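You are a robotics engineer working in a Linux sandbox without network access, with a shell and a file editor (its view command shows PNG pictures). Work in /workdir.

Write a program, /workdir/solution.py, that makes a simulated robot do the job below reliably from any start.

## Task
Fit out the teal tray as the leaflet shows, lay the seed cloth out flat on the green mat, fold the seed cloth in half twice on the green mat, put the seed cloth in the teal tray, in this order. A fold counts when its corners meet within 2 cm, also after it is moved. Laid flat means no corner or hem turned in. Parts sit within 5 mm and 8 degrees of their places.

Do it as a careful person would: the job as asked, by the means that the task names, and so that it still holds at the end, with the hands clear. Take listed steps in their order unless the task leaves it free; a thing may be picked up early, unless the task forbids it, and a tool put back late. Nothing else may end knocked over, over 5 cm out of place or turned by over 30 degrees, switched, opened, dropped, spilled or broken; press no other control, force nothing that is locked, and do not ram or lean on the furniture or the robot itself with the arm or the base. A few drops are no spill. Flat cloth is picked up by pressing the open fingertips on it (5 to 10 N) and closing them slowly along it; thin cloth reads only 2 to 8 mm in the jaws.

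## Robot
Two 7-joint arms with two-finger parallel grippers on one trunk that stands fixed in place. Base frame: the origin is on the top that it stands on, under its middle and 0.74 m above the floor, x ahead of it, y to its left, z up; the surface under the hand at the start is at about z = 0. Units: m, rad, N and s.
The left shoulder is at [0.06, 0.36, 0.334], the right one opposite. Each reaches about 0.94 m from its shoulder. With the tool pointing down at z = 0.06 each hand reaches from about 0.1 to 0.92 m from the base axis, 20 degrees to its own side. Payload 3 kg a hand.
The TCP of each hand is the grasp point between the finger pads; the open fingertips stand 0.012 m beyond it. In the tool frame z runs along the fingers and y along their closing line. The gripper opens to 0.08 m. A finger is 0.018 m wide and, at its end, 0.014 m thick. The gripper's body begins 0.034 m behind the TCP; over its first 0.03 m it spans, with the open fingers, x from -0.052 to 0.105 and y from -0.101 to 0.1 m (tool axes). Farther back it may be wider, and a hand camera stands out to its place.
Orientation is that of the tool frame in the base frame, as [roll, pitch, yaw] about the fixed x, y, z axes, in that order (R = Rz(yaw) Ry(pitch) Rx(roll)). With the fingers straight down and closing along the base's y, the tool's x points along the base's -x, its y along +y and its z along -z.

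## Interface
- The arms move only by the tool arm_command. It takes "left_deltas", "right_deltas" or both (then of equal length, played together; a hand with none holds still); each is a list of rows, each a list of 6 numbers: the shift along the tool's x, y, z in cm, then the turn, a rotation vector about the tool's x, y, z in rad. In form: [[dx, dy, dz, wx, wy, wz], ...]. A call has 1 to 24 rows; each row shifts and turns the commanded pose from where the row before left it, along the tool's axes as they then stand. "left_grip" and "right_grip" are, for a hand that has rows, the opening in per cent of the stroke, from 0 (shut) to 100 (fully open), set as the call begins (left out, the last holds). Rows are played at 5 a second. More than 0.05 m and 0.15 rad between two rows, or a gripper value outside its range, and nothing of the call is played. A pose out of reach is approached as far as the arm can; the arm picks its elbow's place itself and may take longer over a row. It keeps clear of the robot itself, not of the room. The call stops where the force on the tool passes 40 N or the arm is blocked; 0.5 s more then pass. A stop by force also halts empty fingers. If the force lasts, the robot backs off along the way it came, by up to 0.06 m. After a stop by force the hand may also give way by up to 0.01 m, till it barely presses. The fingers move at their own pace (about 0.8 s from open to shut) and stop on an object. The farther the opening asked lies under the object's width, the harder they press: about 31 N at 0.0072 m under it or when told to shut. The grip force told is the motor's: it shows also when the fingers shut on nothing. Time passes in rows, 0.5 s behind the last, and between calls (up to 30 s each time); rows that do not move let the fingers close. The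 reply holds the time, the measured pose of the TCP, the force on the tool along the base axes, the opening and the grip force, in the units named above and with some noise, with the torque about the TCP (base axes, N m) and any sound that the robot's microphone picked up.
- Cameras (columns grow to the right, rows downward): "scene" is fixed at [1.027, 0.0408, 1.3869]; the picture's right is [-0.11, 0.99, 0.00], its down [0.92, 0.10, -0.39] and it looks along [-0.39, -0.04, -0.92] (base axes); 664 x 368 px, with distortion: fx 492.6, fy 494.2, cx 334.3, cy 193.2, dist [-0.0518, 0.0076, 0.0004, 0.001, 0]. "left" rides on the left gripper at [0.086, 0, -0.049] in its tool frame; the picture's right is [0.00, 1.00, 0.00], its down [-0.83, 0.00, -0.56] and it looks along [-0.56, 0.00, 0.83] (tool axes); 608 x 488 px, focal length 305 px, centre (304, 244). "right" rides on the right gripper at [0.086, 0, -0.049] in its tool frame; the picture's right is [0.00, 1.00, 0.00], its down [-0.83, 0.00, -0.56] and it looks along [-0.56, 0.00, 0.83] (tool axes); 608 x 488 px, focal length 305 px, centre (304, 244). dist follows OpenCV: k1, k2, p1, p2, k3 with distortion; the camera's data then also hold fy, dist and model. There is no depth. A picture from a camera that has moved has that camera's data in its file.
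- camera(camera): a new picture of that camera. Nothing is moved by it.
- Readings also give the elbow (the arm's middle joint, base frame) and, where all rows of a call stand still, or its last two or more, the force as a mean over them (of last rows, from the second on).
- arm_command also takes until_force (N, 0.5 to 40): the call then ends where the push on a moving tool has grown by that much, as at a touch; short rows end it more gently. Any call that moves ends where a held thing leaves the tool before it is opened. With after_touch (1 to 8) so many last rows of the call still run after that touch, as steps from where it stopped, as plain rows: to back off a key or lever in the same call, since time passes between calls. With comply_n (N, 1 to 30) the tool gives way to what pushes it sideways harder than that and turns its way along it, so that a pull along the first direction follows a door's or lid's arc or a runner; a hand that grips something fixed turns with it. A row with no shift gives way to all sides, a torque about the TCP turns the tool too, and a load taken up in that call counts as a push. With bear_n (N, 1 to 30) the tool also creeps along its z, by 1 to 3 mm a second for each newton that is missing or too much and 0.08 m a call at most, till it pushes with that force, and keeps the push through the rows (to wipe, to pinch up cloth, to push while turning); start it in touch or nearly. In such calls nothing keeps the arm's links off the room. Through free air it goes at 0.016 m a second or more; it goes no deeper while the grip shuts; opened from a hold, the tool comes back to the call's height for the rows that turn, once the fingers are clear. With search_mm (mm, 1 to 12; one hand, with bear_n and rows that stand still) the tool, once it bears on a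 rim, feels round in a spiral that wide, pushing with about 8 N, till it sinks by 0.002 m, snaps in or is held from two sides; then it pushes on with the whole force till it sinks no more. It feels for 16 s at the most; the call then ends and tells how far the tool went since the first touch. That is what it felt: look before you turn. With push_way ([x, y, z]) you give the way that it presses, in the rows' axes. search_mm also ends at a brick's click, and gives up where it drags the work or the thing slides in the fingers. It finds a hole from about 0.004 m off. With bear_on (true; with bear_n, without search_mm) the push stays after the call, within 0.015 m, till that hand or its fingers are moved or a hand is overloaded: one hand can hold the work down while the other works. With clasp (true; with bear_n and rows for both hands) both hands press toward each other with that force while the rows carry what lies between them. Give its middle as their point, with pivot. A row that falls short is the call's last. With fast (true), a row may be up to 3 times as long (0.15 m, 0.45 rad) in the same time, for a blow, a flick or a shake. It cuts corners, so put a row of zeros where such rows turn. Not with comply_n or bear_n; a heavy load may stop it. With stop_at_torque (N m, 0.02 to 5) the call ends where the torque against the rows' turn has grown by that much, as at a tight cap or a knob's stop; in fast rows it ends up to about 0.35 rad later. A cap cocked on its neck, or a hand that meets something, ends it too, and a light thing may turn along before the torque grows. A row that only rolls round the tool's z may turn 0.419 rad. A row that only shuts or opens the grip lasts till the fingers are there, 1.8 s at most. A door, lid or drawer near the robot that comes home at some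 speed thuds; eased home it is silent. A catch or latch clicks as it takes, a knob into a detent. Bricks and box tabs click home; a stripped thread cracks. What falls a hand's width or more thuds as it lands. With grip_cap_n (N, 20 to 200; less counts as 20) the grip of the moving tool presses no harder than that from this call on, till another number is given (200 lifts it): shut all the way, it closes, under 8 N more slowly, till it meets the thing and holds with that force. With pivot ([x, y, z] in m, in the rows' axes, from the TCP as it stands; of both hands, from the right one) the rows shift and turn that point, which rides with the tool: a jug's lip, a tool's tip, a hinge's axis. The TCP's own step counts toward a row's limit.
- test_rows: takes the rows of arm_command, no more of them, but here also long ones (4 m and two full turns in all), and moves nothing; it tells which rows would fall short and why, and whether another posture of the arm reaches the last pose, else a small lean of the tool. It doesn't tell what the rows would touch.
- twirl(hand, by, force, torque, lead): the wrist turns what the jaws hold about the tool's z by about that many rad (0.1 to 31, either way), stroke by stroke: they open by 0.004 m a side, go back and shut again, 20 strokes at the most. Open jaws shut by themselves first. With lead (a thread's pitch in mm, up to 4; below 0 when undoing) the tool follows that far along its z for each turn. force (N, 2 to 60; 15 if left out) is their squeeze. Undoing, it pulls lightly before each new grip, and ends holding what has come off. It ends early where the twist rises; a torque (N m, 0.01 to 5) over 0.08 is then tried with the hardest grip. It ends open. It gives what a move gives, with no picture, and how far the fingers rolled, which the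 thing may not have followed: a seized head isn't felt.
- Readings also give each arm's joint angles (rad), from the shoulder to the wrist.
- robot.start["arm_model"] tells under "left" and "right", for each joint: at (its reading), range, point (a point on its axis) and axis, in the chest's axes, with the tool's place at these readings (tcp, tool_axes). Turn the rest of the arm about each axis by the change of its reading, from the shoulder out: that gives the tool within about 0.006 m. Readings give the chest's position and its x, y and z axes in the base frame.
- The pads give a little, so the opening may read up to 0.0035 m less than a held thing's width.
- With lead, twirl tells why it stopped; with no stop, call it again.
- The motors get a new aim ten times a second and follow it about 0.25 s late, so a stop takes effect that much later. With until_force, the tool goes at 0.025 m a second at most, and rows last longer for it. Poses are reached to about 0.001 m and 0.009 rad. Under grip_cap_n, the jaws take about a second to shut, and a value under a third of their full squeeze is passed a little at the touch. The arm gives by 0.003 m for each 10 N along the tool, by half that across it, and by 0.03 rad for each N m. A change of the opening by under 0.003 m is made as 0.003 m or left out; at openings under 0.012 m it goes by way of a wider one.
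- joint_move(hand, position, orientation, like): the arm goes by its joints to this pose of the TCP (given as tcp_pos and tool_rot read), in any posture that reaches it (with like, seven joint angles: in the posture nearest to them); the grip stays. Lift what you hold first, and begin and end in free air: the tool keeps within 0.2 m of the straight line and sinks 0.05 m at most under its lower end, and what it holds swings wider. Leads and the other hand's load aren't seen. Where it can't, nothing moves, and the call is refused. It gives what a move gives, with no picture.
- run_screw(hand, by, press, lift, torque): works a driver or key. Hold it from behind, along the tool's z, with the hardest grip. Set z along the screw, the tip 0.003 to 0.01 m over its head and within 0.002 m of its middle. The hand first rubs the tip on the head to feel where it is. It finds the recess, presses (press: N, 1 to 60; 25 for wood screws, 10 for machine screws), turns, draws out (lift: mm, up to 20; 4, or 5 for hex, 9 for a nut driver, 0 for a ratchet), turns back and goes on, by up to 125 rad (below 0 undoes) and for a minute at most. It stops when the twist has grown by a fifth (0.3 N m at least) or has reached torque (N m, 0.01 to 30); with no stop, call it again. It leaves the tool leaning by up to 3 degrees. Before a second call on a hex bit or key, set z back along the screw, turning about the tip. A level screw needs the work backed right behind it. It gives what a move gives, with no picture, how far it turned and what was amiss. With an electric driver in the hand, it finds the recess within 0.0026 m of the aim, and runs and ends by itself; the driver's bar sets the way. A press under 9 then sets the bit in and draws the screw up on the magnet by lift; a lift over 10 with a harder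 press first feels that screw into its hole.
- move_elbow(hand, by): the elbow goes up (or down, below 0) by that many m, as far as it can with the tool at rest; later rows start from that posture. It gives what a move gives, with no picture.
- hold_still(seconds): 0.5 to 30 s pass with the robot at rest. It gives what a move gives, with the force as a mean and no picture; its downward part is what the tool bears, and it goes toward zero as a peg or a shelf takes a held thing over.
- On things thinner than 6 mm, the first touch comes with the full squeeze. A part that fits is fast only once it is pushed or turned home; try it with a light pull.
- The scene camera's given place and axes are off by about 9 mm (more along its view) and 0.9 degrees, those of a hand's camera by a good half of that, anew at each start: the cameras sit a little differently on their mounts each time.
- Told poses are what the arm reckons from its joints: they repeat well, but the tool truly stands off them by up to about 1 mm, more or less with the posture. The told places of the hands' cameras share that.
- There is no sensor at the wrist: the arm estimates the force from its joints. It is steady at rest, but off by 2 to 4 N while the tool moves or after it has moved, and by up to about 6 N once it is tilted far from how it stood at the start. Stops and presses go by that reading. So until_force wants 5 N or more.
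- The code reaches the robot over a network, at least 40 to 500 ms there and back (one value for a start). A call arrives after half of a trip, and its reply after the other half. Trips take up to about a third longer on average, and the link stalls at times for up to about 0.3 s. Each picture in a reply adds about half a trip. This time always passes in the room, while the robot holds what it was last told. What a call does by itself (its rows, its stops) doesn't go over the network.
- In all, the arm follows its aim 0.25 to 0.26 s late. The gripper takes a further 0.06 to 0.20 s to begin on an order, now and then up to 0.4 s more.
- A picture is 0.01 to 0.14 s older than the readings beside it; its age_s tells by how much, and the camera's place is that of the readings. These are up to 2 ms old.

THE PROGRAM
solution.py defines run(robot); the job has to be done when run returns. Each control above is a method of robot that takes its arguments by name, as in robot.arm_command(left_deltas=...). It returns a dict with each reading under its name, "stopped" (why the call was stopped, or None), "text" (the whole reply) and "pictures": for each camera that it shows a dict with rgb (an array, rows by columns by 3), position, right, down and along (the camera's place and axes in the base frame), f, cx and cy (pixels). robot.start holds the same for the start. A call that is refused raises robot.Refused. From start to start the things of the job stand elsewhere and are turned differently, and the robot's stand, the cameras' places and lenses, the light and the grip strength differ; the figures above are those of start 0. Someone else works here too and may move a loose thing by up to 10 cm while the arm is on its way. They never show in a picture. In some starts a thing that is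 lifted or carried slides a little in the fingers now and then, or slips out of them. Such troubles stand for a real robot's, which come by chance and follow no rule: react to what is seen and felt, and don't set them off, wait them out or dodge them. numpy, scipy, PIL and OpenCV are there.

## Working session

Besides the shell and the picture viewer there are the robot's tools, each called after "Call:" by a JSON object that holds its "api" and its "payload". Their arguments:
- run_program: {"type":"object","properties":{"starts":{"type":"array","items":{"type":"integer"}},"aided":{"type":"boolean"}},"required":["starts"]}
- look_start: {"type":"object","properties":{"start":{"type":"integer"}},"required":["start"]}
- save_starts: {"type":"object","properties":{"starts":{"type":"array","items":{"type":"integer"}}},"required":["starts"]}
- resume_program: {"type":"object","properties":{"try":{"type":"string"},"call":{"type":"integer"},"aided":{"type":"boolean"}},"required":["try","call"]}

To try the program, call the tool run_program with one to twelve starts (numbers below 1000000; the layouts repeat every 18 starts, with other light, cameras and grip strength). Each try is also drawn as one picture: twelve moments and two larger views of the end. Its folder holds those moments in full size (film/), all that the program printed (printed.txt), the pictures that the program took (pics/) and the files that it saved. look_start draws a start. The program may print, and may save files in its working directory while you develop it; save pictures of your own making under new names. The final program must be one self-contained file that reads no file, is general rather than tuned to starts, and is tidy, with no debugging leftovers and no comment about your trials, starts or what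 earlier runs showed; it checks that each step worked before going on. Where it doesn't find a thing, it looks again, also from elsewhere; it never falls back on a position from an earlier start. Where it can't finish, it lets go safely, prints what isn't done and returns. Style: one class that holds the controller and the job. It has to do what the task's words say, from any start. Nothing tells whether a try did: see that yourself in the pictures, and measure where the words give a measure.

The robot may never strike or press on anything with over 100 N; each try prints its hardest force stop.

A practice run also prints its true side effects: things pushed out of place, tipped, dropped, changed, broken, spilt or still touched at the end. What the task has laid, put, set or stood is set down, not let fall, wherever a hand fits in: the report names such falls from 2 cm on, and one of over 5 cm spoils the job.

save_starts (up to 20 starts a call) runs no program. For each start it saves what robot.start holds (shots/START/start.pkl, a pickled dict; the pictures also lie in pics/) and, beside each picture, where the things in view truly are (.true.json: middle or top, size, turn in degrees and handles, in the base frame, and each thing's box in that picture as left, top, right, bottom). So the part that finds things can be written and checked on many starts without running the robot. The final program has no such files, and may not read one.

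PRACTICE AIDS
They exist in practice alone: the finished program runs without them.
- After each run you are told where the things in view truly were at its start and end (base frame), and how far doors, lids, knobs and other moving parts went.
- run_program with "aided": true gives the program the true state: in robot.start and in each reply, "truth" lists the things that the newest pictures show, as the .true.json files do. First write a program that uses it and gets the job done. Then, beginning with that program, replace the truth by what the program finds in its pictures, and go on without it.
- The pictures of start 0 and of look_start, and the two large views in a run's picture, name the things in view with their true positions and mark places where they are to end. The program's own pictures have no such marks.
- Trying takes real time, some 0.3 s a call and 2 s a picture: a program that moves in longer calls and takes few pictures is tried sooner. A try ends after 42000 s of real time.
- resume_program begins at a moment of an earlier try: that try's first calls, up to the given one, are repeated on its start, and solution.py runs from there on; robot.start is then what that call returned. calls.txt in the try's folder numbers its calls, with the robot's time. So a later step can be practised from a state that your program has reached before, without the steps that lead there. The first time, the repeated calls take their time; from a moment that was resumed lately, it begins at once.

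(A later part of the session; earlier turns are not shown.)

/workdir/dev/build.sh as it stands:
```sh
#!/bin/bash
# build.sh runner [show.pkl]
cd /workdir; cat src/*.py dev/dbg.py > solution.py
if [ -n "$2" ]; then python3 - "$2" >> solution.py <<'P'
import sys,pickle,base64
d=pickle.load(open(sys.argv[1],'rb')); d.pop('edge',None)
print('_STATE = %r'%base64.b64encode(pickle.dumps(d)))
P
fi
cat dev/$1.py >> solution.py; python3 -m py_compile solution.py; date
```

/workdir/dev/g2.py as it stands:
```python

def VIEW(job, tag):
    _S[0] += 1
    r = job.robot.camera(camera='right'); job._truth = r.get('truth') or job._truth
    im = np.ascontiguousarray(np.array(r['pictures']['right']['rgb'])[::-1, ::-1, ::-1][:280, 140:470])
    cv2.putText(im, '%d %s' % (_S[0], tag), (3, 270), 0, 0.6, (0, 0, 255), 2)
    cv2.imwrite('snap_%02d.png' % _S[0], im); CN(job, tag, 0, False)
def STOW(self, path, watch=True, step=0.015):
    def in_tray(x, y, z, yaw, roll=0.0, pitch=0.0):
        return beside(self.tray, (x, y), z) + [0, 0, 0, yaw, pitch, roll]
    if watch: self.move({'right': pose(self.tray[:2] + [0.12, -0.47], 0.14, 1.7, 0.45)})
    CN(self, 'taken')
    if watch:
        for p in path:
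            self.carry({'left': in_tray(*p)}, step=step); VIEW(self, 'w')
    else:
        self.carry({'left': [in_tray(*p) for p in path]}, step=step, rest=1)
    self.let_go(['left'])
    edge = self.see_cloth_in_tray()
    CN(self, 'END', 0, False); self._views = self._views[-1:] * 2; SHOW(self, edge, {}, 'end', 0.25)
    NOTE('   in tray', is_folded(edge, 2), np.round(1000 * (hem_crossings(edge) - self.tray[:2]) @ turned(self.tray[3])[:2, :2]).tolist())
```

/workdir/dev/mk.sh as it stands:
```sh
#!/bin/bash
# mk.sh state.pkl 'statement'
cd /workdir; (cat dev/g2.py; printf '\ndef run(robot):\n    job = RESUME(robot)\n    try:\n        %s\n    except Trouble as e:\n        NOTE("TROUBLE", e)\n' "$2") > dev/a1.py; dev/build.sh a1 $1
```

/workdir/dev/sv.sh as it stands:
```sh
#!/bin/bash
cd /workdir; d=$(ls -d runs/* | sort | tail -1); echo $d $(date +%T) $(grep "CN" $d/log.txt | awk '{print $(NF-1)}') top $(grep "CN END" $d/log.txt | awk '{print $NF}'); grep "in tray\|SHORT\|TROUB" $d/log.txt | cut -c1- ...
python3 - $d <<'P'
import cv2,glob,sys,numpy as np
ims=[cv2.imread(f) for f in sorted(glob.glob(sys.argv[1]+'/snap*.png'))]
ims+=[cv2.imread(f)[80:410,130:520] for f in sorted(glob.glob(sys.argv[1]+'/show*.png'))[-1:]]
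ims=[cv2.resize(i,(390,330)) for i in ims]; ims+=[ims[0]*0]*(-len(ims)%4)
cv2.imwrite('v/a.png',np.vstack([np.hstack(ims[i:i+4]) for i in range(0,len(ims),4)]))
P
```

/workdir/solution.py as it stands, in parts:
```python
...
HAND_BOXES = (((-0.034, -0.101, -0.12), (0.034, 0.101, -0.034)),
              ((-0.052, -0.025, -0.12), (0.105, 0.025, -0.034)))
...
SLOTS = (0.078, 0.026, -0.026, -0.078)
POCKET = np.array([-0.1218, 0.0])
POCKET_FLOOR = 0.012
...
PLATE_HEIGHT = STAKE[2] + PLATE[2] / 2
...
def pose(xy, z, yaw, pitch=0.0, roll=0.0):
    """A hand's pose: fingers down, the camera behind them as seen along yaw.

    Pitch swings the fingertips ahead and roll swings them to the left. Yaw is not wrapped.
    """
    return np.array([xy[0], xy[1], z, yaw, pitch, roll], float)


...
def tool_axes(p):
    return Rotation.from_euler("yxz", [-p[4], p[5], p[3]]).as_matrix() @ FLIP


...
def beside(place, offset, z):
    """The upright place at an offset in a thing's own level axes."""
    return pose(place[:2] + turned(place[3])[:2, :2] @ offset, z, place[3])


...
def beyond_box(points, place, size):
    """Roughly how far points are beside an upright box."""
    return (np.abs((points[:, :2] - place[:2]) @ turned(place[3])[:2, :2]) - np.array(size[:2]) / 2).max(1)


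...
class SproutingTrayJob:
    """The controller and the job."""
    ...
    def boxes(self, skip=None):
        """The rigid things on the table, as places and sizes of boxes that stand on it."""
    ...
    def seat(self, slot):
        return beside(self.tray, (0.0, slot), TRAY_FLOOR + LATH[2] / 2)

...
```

Call:
{"api": "resume_program", "payload": {"try": "108_start27", "call": 466, "aided": true}}

```text
start 27: the program ran to its end; ended at 881 s after 12 calls; force stops 0; side effects: none; picture: runs/116_start27/film.png
truly, at the start (base frame, m): teal tray middle [0.514, 0.329, 0.016], turned 95.0 degrees; bamboo lath middle [0.581, -0.47, 0.011], turned -138.0 degrees; bamboo lath middle [0.539, -0.342, 0.022], turned 90.0 degrees; bamboo lath middle [0.539, -0.288, 0.022], turned 90.0 degrees; bamboo lath middle [0.509, -0.213, 0.016], turned 76.0 degrees; seed cloth middle [0.452, -0.017, 0.021], its own corners [[0.558, -0.043, 0.018], [0.473, -0.025, 0.001], [0.359, -0.014, 0.001], [0.484, -0.042, 0.034]], 17% lying open; green mat top [0.51, 0.005, 0.0], turned 90.0 degrees; teal tray top [0.521, 0.33, 0.016], turned 95.0 degrees; parts board middle [0.509, -0.315, 0.014], turned 90.0 degrees
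truly, at the end (base frame, m): teal tray middle [0.514, 0.332, 0.016], turned 95.0 degrees; bamboo lath middle [0.526, 0.256, 0.01], turned -85.0 degrees; bamboo lath middle [0.522, 0.307, 0.01], turned 95.0 degrees; bamboo lath middle [0.517, 0.359, 0.01], turned 95.0 degrees; bamboo lath middle [0.513, 0.411, 0.01], turned 95.0 degrees; white seed label middle [0.399, 0.322, 0.053], turned 95.0 degrees; seed cloth middle [0.513, 0.314, 0.024], its own corners [[0.57, 0.226, 0.024], [0.579, 0.24, 0.021], [0.581, 0.237, 0.023], [0.573, 0.237, 0.023]], 22% lying open; green mat top [0.51, 0.005, 0.0], turned 90.0 degrees; teal tray top [0.52, 0.333, 0.016], turned 95.0 degrees; parts board middle [0.509, -0.315, 0.014], turned 90.0 degrees
```

```bash
cd /workdir; dev/sv.sh; cp v/a.png v/b2.png; dev/mk.sh runs/108_start27/show_14.pkl 'STOW(job, [(0.06,-0.16,0.058,-1.5),(0.09,-0.05,0.056,-1.6),(0.03,-0.012,0.052,-1.5,-0.25),(-0.052,0.066,0.048,-1.2,-0.35)], False)'
```

```text
runs/116_start27 14:18:01 9 17 top 0.05
   in tray False [[-54.0, 90.0], [-105.0, -56.0], [48.0, -122.0], [78.0, -16.0]]
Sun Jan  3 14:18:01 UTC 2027
```

Call:
{"api": "resume_program", "payload": {"try": "108_start27", "call": 466, "aided": true}}

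```text
start 27: the program ran to its end; ended at 882 s after 12 calls; force stops 0; side effects: none; picture: runs/117_start27/film.png
truly, at the start (base frame, m): teal tray middle [0.514, 0.329, 0.016], turned 95.0 degrees; bamboo lath middle [0.581, -0.47, 0.011], turned -138.0 degrees; bamboo lath middle [0.539, -0.342, 0.022], turned 90.0 degrees; bamboo lath middle [0.539, -0.288, 0.022], turned 90.0 degrees; bamboo lath middle [0.509, -0.213, 0.016], turned 76.0 degrees; seed cloth middle [0.452, -0.017, 0.021], its own corners [[0.558, -0.043, 0.018], [0.473, -0.025, 0.001], [0.359, -0.014, 0.001], [0.484, -0.042, 0.034]], 17% lying open; green mat top [0.51, 0.005, 0.0], turned 90.0 degrees; teal tray top [0.521, 0.33, 0.016], turned 95.0 degrees; parts board middle [0.509, -0.315, 0.014], turned 90.0 degrees
truly, at the end (base frame, m): teal tray middle [0.514, 0.332, 0.016], turned 95.0 degrees; bamboo lath middle [0.526, 0.256, 0.01], turned -85.0 degrees; bamboo lath middle [0.522, 0.307, 0.01], turned 95.0 degrees; bamboo lath middle [0.517, 0.359, 0.01], turned 95.0 degrees; bamboo lath middle [0.513, 0.411, 0.01], turned 95.0 degrees; white seed label middle [0.399, 0.321, 0.053], turned 95.0 degrees; seed cloth middle [0.51, 0.315, 0.024], its own corners [[0.567, 0.228, 0.025], [0.578, 0.241, 0.022], [0.579, 0.237, 0.024], [0.571, 0.237, 0.023]], 22% lying open; green mat top [0.51, 0.005, 0.0], turned 90.0 degrees; teal tray top [0.52, 0.333, 0.016], turned 95.0 degrees; parts board middle [0.509, -0.315, 0.014], turned 90.0 degrees
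```

```bash
cd /workdir; dev/sv.sh; cp v/a.png v/b3.png; python3 -c "
import cv2,numpy as np
cv2.imwrite('v/a.png',np.hstack([cv2.imread('v/b%d.png'%i)[:,:390] for i in (1,2,3)]))"
```

```text
runs/117_start27 14:19:35 9 17 top 0.049
   in tray False [[-59.0, 89.0], [-108.0, -58.0], [46.0, -119.0], [78.0, -8.0]]
```

View /workdir/v/a.png

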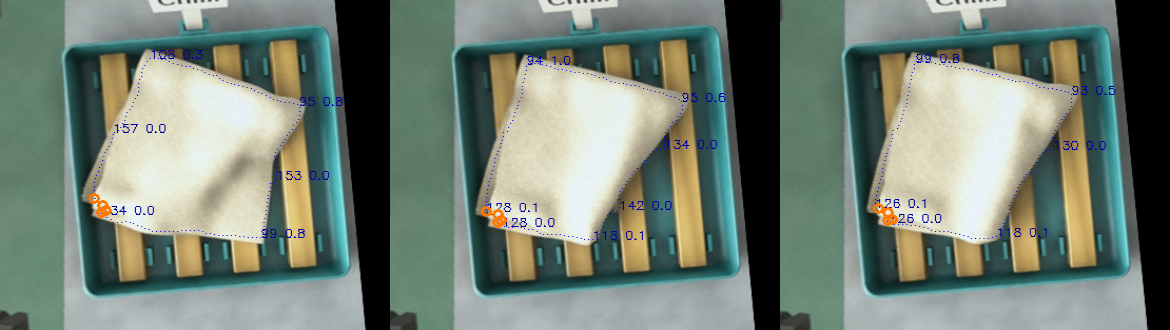

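```bash
cd /workdir && sed -i 's/\[0.12, -0.47\], 0.14, 1.7, 0.45/[0.2, -0.3], 0.2, 2.1, 0.2/; s/\[:280, 140:470\]/[50:300, 160:455]/; s/(3, 270), 0, 0.6/(3, 240), 0, 0.6/' dev/g2.py; dev/mk.sh runs/108_start27/show_14.pkl 'STOW(job, [(0.035,-0.17,0.056,-1.4),(0.02,-0.1,0.056,-1.5),(0.01,-0.05,0.056,-1.5),(0.005,-0.01,0.056,-1.5),(0.0,0.025,0.056,-1.5),(0.0,0.06,0.056,-1.5),(0.0,0.092,0.05,-1.5)])'
```

```text
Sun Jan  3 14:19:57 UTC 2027
```

Call:
{"api": "resume_program", "payload": {"try": "108_start27", "call": 466, "aided": true}}

```text
start 27: the program ran to its end; ended at 893 s after 25 calls; force stops 0; side effects: none; picture: runs/118_start27/film.png
truly, at the start (base frame, m): teal tray middle [0.514, 0.329, 0.016], turned 95.0 degrees; bamboo lath middle [0.581, -0.47, 0.011], turned -138.0 degrees; bamboo lath middle [0.539, -0.342, 0.022], turned 90.0 degrees; bamboo lath middle [0.539, -0.288, 0.022], turned 90.0 degrees; bamboo lath middle [0.509, -0.213, 0.016], turned 76.0 degrees; seed cloth middle [0.452, -0.017, 0.021], its own corners [[0.558, -0.043, 0.018], [0.473, -0.025, 0.001], [0.359, -0.014, 0.001], [0.484, -0.042, 0.034]], 17% lying open; green mat top [0.51, 0.005, 0.0], turned 90.0 degrees; teal tray top [0.521, 0.33, 0.016], turned 95.0 degrees; parts board middle [0.509, -0.315, 0.014], turned 90.0 degrees
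truly, at the end (base frame, m): teal tray middle [0.514, 0.332, 0.016], turned 95.0 degrees; bamboo lath middle [0.526, 0.256, 0.01], turned -85.0 degrees; bamboo lath middle [0.522, 0.307, 0.01], turned 95.0 degrees; bamboo lath middle [0.517, 0.359, 0.01], turned 95.0 degrees; bamboo lath middle [0.513, 0.411, 0.01], turned 95.0 degrees; white seed label middle [0.399, 0.321, 0.053], turned 95.0 degrees; seed cloth middle [0.526, 0.331, 0.024], its own corners [[0.541, 0.228, 0.026], [0.557, 0.234, 0.021], [0.557, 0.231, 0.023], [0.551, 0.233, 0.023]], 25% lying open; green mat top [0.51, 0.005, 0.0], turned 90.0 degrees; teal tray top [0.52, 0.333, 0.016], turned 95.0 degrees; parts board middle [0.509, -0.315, 0.014], turned 90.0 degrees
```

```bash
cd /workdir; dev/sv.sh; cp v/a.png v/b1.png; dev/mk.sh runs/108_start27/show_14.pkl 'STOW(job, [(0.06,-0.16,0.058,-1.5),(0.085,-0.07,0.058,-1.6),(0.08,-0.02,0.06,-1.4),(0.055,0.02,0.065,-1.15),(0.02,0.045,0.065,-0.95,-0.1),(-0.02,0.06,0.06,-0.8,-0.2),(-0.058,0.066,0.048,-0.7,-0.3)])'
```

```text
runs/118_start27 14:21:52 9 9 8 8 10 17 19 18 18 top 0.051
   in tray False [[6.0, 109.0], [-97.0, 1.0], [22.0, -129.0], [109.0, 16.0]]
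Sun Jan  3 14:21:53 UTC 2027
```

Call:
{"api": "resume_program", "payload": {"try": "108_start27", "call": 466, "aided": true}}

```text
start 27: the program ran to its end; ended at 892 s after 25 calls; force stops 0; side effects: none; picture: runs/119_start27/film.png
truly, at the start (base frame, m): teal tray middle [0.514, 0.329, 0.016], turned 95.0 degrees; bamboo lath middle [0.581, -0.47, 0.011], turned -138.0 degrees; bamboo lath middle [0.539, -0.342, 0.022], turned 90.0 degrees; bamboo lath middle [0.539, -0.288, 0.022], turned 90.0 degrees; bamboo lath middle [0.509, -0.213, 0.016], turned 76.0 degrees; seed cloth middle [0.452, -0.017, 0.021], its own corners [[0.558, -0.043, 0.018], [0.473, -0.025, 0.001], [0.359, -0.014, 0.001], [0.484, -0.042, 0.034]], 17% lying open; green mat top [0.51, 0.005, 0.0], turned 90.0 degrees; teal tray top [0.521, 0.33, 0.016], turned 95.0 degrees; parts board middle [0.509, -0.315, 0.014], turned 90.0 degrees
truly, at the end (base frame, m): teal tray middle [0.514, 0.332, 0.016], turned 95.0 degrees; bamboo lath middle [0.526, 0.256, 0.01], turned -85.0 degrees; bamboo lath middle [0.522, 0.307, 0.01], turned 95.0 degrees; bamboo lath middle [0.517, 0.359, 0.01], turned 95.0 degrees; bamboo lath middle [0.513, 0.411, 0.01], turned 95.0 degrees; white seed label middle [0.399, 0.321, 0.053], turned 95.0 degrees; seed cloth middle [0.534, 0.347, 0.023], its own corners [[0.623, 0.29, 0.021], [0.628, 0.308, 0.02], [0.63, 0.307, 0.022], [0.625, 0.305, 0.023]], 25% lying open; green mat top [0.51, 0.005, 0.0], turned 90.0 degrees; teal tray top [0.52, 0.333, 0.016], turned 95.0 degrees; parts board middle [0.509, -0.315, 0.014], turned 90.0 degrees
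```

```bash
cd /workdir; dev/sv.sh; cp v/a.png v/b2.png; python3 -c "
import cv2,numpy as np
cv2.imwrite('v/a.png',np.vstack([cv2.imread('v/b%d.png'%i) for i in (1,2)]))"
```

```text
runs/119_start27 14:24:06 9 8 10 12 13 18 19 20 19 top 0.049
   in tray False [[69.0, 106.0], [-75.0, 80.0], [-56.0, -64.0], [120.0, -60.0]]
```

View /workdir/v/a.png

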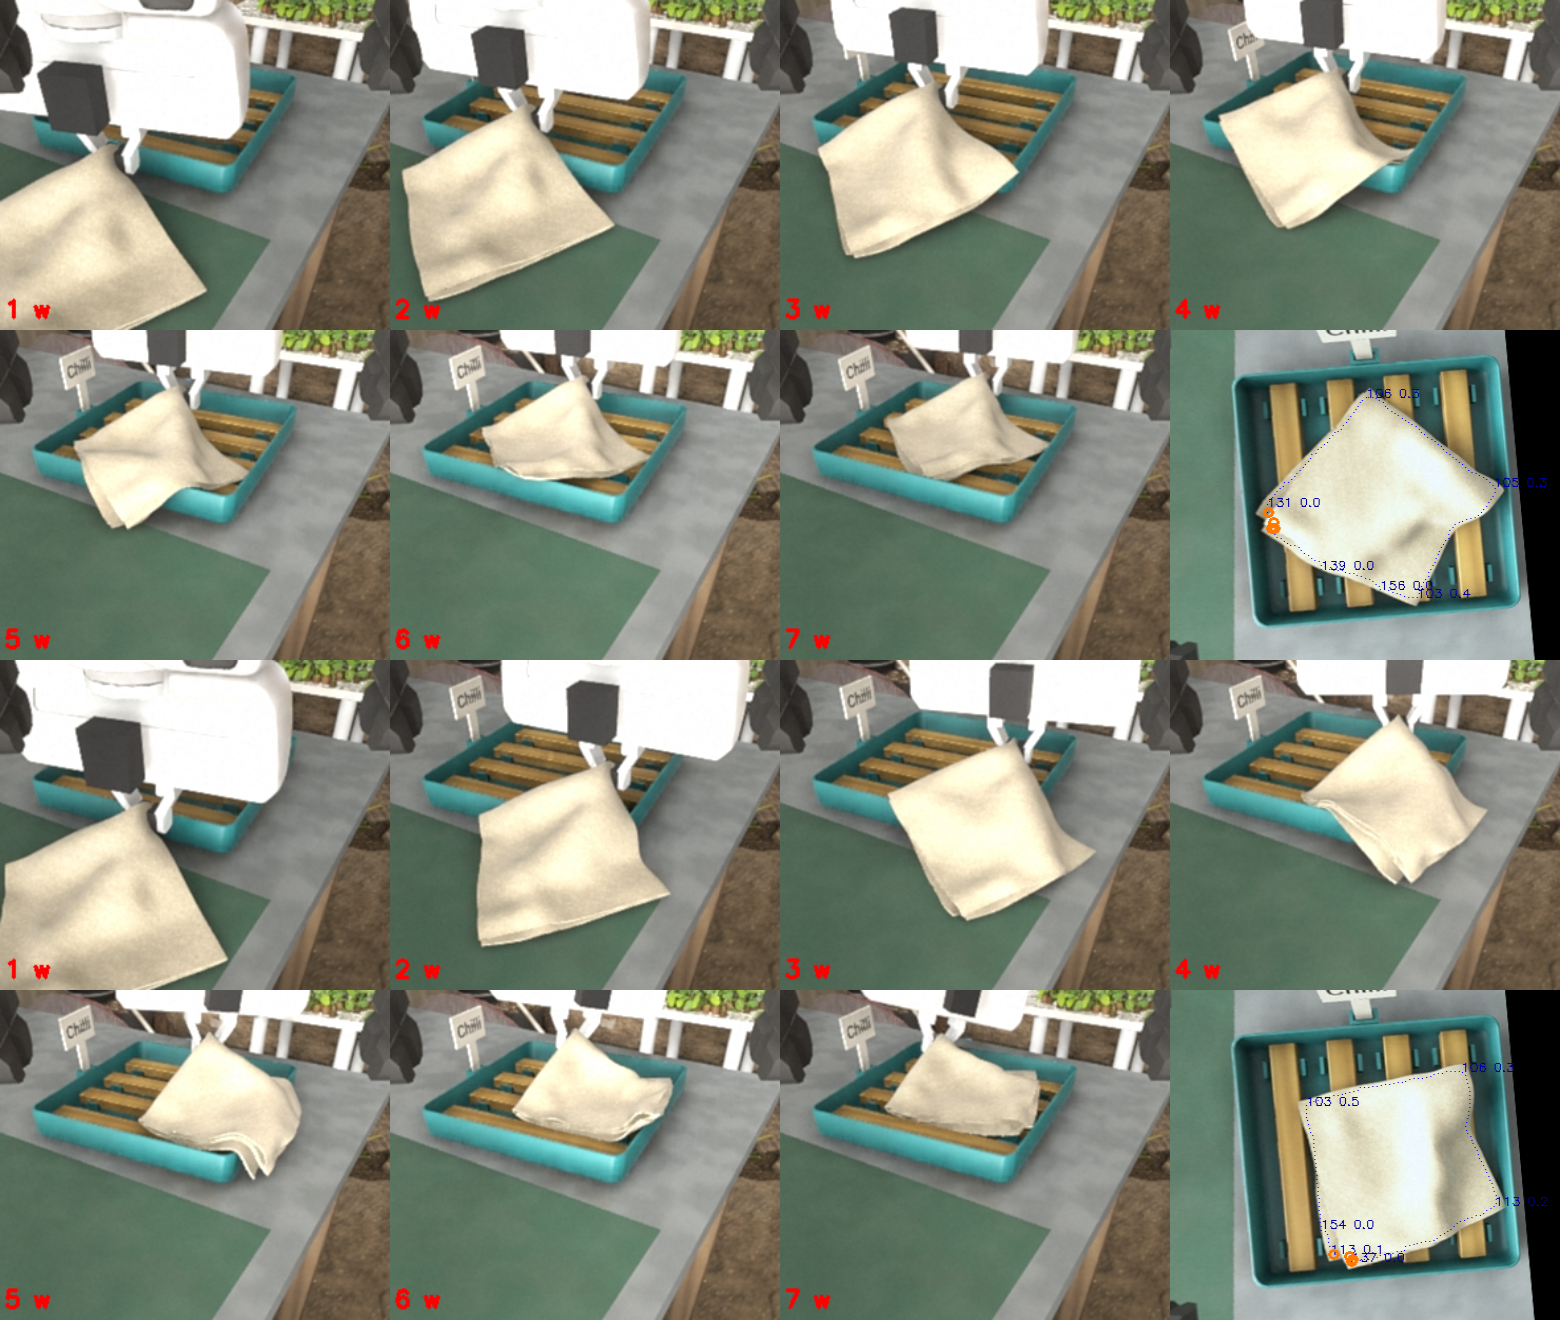

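```bash
cd /workdir && cat > /tmp/tk.py <<'P'
import cv2,glob,re,sys,numpy as np
ims=[]
for d in sorted(glob.glob('runs/%s_*'%sys.argv[1]),key=lambda s:int(s.split('start')[1])):
    L=open(d+'/log.txt').read().split('\n'); calls=[l.split() for l in open(d+'/calls.txt') if 'camera' in l]
    ps=[f for f in sorted(glob.glob(d+'/pics/*.png'),key=lambda f:int(f.split('/')[-1].split('_')[0])) if not f.split('/')[-1].startswith('000')]
    for i,l in enumerate(L):
        if 'CN taken' in l:
            t=float(L[i-1].split()[0]); k=next(k for k,c in enumerate(calls) if float(c[1])>=t)
            e=next(x for x in L[i:] if 'CN END' in x).split()
            im=cv2.imread(ps[k])[::-1,::-1][90:400,134:474]
            g=im.astype(np.float32); im=(255*(g/255)**2.5).astype(np.uint8)
            cv2.putText(im,'%s %s>%s %s'%(d.split('start')[1],l.split()[-2],e[-2],re.findall(r'w[\d.]+',L[i-1])[0]),(3,300),0,0.7,(0,0,255),2); ims.append(im)
ims+= [ims[0]*0]*(-len(ims)%5)
cv2.imwrite('v/a.png',np.vstack([np.hstack(ims[i:i+5]) for i in range(0,len(ims),5)]))
P
python3 /tmp/tk.py 108
```

```text
(no output)
```

View /workdir/v/a.png

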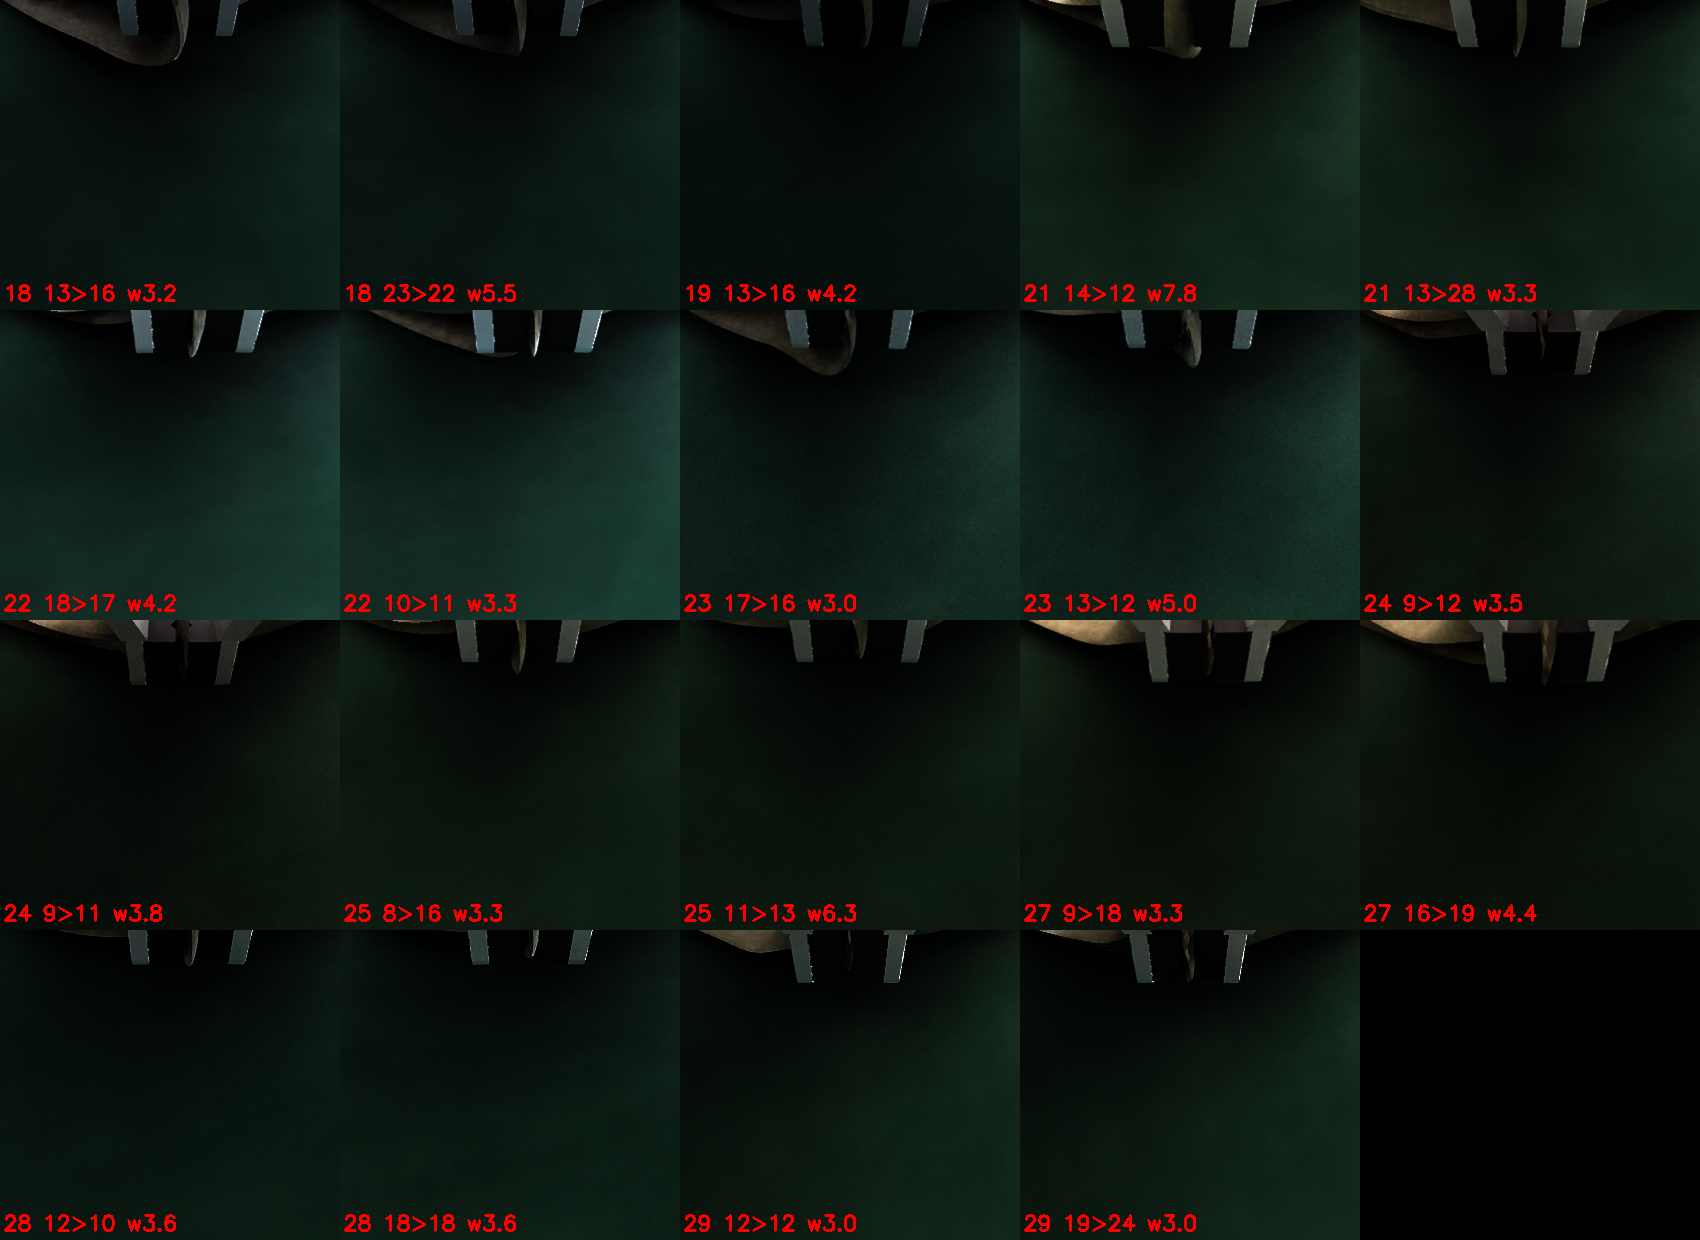

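```bash
cd /workdir && dev/mk.sh runs/108_start27/show_14.pkl 'STOW(job, [(0.06,-0.16,0.052,-1.5,0,0.45),(0.08,-0.07,0.052,-1.55,0,0.45),(0.06,-0.02,0.045,-1.3,0,0.45),(0.01,0.025,0.04,-1.0,-0.1,0.45),(-0.056,0.066,0.042,-0.78,-0.25,0.4)], False)'
```

```text
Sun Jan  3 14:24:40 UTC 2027
```

Call:
{"api": "resume_program", "payload": {"try": "108_start27", "call": 466, "aided": true}}

```text
start 27: the program ran to its end; ended at 886 s after 12 calls; force stops 0; side effects: none; picture: runs/120_start27/film.png
truly, at the start (base frame, m): teal tray middle [0.514, 0.329, 0.016], turned 95.0 degrees; bamboo lath middle [0.581, -0.47, 0.011], turned -138.0 degrees; bamboo lath middle [0.539, -0.342, 0.022], turned 90.0 degrees; bamboo lath middle [0.539, -0.288, 0.022], turned 90.0 degrees; bamboo lath middle [0.509, -0.213, 0.016], turned 76.0 degrees; seed cloth middle [0.452, -0.017, 0.021], its own corners [[0.558, -0.043, 0.018], [0.473, -0.025, 0.001], [0.359, -0.014, 0.001], [0.484, -0.042, 0.034]], 17% lying open; green mat top [0.51, 0.005, 0.0], turned 90.0 degrees; teal tray top [0.521, 0.33, 0.016], turned 95.0 degrees; parts board middle [0.509, -0.315, 0.014], turned 90.0 degrees
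truly, at the end (base frame, m): teal tray middle [0.508, 0.333, 0.016], turned 95.0 degrees; bamboo lath middle [0.52, 0.257, 0.01], turned -85.0 degrees; bamboo lath middle [0.516, 0.308, 0.01], turned 95.0 degrees; bamboo lath middle [0.511, 0.36, 0.01], turned 95.0 degrees; bamboo lath middle [0.507, 0.412, 0.01], turned 95.0 degrees; white seed label middle [0.391, 0.325, 0.053], turned 95.0 degrees; seed cloth middle [0.518, 0.329, 0.022], its own corners [[0.581, 0.24, 0.024], [0.587, 0.252, 0.024], [0.589, 0.255, 0.024], [0.581, 0.254, 0.025]], 26% lying open; green mat top [0.51, 0.005, 0.0], turned 90.0 degrees; teal tray top [0.514, 0.333, 0.016], turned 95.0 degrees; parts board middle [0.509, -0.315, 0.014], turned 90.0 degrees
```

```bash
cd /workdir; dev/sv.sh; cp v/a.png v/b1.png; dev/mk.sh runs/108_start27/show_14.pkl 'STOW(job, [(0.06,-0.16,0.054,-1.5,0,-0.6),(0.08,-0.07,0.054,-1.55,0,-0.6),(0.06,-0.02,0.05,-1.3,0,-0.6),(0.01,0.025,0.048,-1.0,-0.1,-0.6),(-0.056,0.066,0.046,-0.78,-0.25,-0.6)], False)'
```

```text
runs/120_start27 14:26:30 9 17 top 0.042
   in tray False [[-57.0, 89.0], [-90.0, -56.0], [67.0, -111.0], [91.0, 61.0]]
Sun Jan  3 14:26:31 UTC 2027
```

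Call:
{"api": "resume_program", "payload": {"try": "108_start27", "call": 466, "aided": true}}

```text
start 27: the program ran to its end; ended at 881 s after 12 calls; force stops 0; side effects: none; picture: runs/121_start27/film.png
truly, at the start (base frame, m): teal tray middle [0.514, 0.329, 0.016], turned 95.0 degrees; bamboo lath middle [0.581, -0.47, 0.011], turned -138.0 degrees; bamboo lath middle [0.539, -0.342, 0.022], turned 90.0 degrees; bamboo lath middle [0.539, -0.288, 0.022], turned 90.0 degrees; bamboo lath middle [0.509, -0.213, 0.016], turned 76.0 degrees; seed cloth middle [0.452, -0.017, 0.021], its own corners [[0.558, -0.043, 0.018], [0.473, -0.025, 0.001], [0.359, -0.014, 0.001], [0.484, -0.042, 0.034]], 17% lying open; green mat top [0.51, 0.005, 0.0], turned 90.0 degrees; teal tray top [0.521, 0.33, 0.016], turned 95.0 degrees; parts board middle [0.509, -0.315, 0.014], turned 90.0 degrees
truly, at the end (base frame, m): teal tray middle [0.514, 0.332, 0.016], turned 95.0 degrees; bamboo lath middle [0.526, 0.256, 0.01], turned -85.0 degrees; bamboo lath middle [0.522, 0.307, 0.01], turned 95.0 degrees; bamboo lath middle [0.517, 0.359, 0.01], turned 95.0 degrees; bamboo lath middle [0.513, 0.411, 0.01], turned 95.0 degrees; white seed label middle [0.399, 0.321, 0.053], turned 95.0 degrees; seed cloth middle [0.517, 0.329, 0.021], its own corners [[0.594, 0.26, 0.021], [0.6, 0.265, 0.022], [0.601, 0.263, 0.024], [0.594, 0.263, 0.025]], 24% lying open; green mat top [0.51, 0.005, 0.0], turned 90.0 degrees; teal tray top [0.52, 0.333, 0.016], turned 95.0 degrees; parts board middle [0.509, -0.315, 0.014], turned 90.0 degrees
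```

```bash
cd /workdir; dev/sv.sh; cp v/a.png v/b2.png; python3 -c "
import cv2,numpy as np
cv2.imwrite('v/a.png',np.hstack([cv2.imread('v/b%d.png'%i)[:,:390] for i in (1,2)]))"; awk '$2>825&&$2<840' runs/108_start27/calls.txt | cut -c1-50
```

```text
runs/121_start27 14:28:08 9 8 top 0.041
   in tray True [[75.0, 64.0], [-78.0, 78.0], [-89.0, -76.0], [77.0, -82.0]]
446 825.9 s arm_command
447 829.7 s arm_command
448 830.0 s camera
449 834.1 s arm_command
450 834.4 s camera
451 834.9 s camera
452 838.1 s arm_command
453 839.7 s arm_command
```

View /workdir/v/a.png

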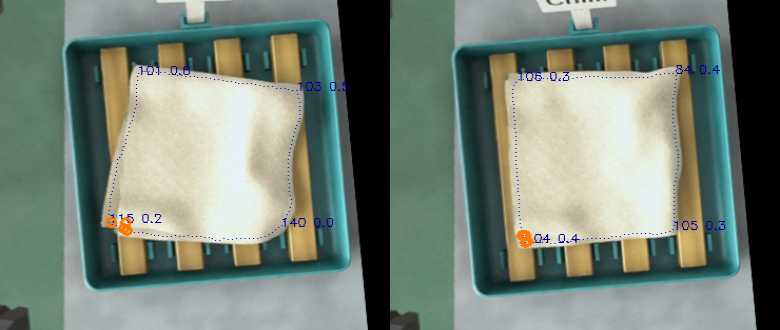

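```bash
cd /workdir && cat > /tmp/rm.py <<'P'
import sys; sys.path.insert(0,'/workdir')
from solution import *
j=SproutingTrayJob.__new__(SproutingTrayJob); j.mat=np.array([0.51,0,0,.38]); j.leaflet=j.board=None; j.tray=pose((0.52,0.33),0.0155,0); j.laths=[j.seat(s) for s in SLOTS]; j.label=beside(j.tray,POCKET,POCKET_FLOOR+PLATE_HEIGHT)
def P(x,y,z,yaw,roll=0,pitch=0): return beside(j.tray,(x,y),z)+[0,0,0,yaw,pitch,roll]
def rooms(p):
    loc=np.vstack([np.array(list(product(*(np.linspace(a,b,n) for a,b,n in zip(lo,hi,(15,41,19)))))) for lo,hi in HAND_BOXES]); pts=p[:3]+loc@tool_axes(p).T
    r=[np.maximum(beyond_box(pts,pl,s),pts[:,2]-s[2]).min() for pl,s in j.boxes()]
    return round(1000*min(r[:-1])),round(1000*r[-1])
if __name__=='__main__':
  for pitch in (0,-0.45,-0.6):
    for yaw in (-0.78,-0.6,-0.45):
        print(pitch,yaw,[(roll,rooms(P(-0.056,0.066,0.048,yaw,roll,pitch))) for roll in (0,-0.1,-0.2,-0.3)])
  print(rooms(P(-0.056,0.066,0.046,-0.78,-0.25,-0.6)), rooms(P(0.08,-0.07,0.054,-1.55,0,-0.6)))
P
python3 /tmp/rm.py; grep -c . runs/121_start27/log.txt; ls runs/121_start27/film
```

```text
0 -0.78 [(0, (48, -4)), (-0.1, (41, -4)), (-0.2, (30, 3)), (-0.3, (20, 9))]
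0 -0.6 [(0, (48, -5)), (-0.1, (41, -4)), (-0.2, (30, 2)), (-0.3, (20, 7))]
0 -0.45 [(0, (48, -5)), (-0.1, (41, -4)), (-0.2, (31, 2)), (-0.3, (23, 7))]
-0.45 -0.78 [(0, (30, -5)), (-0.1, (23, -1)), (-0.2, (12, 6)), (-0.3, (4, 12))]
-0.45 -0.6 [(0, (33, -3)), (-0.1, (23, 4)), (-0.2, (12, 10)), (-0.3, (5, 17))]
-0.45 -0.45 [(0, (33, 3)), (-0.1, (23, 9)), (-0.2, (14, 15)), (-0.3, (8, 21))]
-0.6 -0.78 [(0, (25, -5)), (-0.1, (16, 0)), (-0.2, (7, 6)), (-0.3, (1, 12))]
-0.6 -0.6 [(0, (26, 0)), (-0.1, (16, 6)), (-0.2, (7, 12)), (-0.3, (-1, 19))]
-0.6 -0.45 [(0, (26, 9)), (-0.1, (17, 11)), (-0.2, (9, 18)), (-0.3, (2, 24))]
(4, 8) (22, 96)
8
00_855s.png
01_855s.png
02_855s.png
03_855s.png
04_855s.png
05_855s.png
06_881s.png
07_881s.png
08_881s.png
09_881s.png
10_881s.png
11_881s.png
```

```bash
cd /workdir && dev/mk.sh runs/108_start27/show_14.pkl 'STOW(job, [(0.06,-0.16,0.054,-1.5,0,-0.6),(0.08,-0.07,0.054,-1.55,0,-0.6),(0.06,-0.02,0.05,-1.3,0,-0.6),(0.035,0.003,0.05,-1.15,0,-0.6),(0.01,0.025,0.049,-1.0,-0.05,-0.6),(-0.023,0.047,0.049,-0.78,-0.1,-0.6),(-0.054,0.068,0.049,-0.55,-0.14,-0.6)])'
```

```text
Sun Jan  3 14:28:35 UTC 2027
```

Call:
{"api": "resume_program", "payload": {"try": "108_start27", "call": 466, "aided": true}}

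```text
start 27: the program ran to its end; ended at 892 s after 25 calls; force stops 0; side effects: none; picture: runs/122_start27/film.png
truly, at the start (base frame, m): teal tray middle [0.514, 0.329, 0.016], turned 95.0 degrees; bamboo lath middle [0.581, -0.47, 0.011], turned -138.0 degrees; bamboo lath middle [0.539, -0.342, 0.022], turned 90.0 degrees; bamboo lath middle [0.539, -0.288, 0.022], turned 90.0 degrees; bamboo lath middle [0.509, -0.213, 0.016], turned 76.0 degrees; seed cloth middle [0.452, -0.017, 0.021], its own corners [[0.558, -0.043, 0.018], [0.473, -0.025, 0.001], [0.359, -0.014, 0.001], [0.484, -0.042, 0.034]], 17% lying open; green mat top [0.51, 0.005, 0.0], turned 90.0 degrees; teal tray top [0.521, 0.33, 0.016], turned 95.0 degrees; parts board middle [0.509, -0.315, 0.014], turned 90.0 degrees
truly, at the end (base frame, m): teal tray middle [0.514, 0.332, 0.016], turned 95.0 degrees; bamboo lath middle [0.526, 0.256, 0.01], turned -85.0 degrees; bamboo lath middle [0.522, 0.307, 0.01], turned 95.0 degrees; bamboo lath middle [0.517, 0.359, 0.01], turned 95.0 degrees; bamboo lath middle [0.513, 0.411, 0.01], turned 95.0 degrees; white seed label middle [0.399, 0.322, 0.053], turned 95.0 degrees; seed cloth middle [0.525, 0.341, 0.022], its own corners [[0.605, 0.276, 0.02], [0.611, 0.282, 0.02], [0.613, 0.28, 0.022], [0.606, 0.278, 0.023]], 25% lying open; green mat top [0.51, 0.005, 0.0], turned 90.0 degrees; teal tray top [0.52, 0.333, 0.016], turned 95.0 degrees; parts board middle [0.509, -0.315, 0.014], turned 90.0 degrees
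```

```bash
cd /workdir; dev/sv.sh
```

```text
runs/122_start27 14:30:59 9 9 9 8 12 7 12 8 9 top 0.042
   in tray True [[81.0, 90.0], [-73.0, 85.0], [-76.0, -66.0], [89.0, -68.0]]
```

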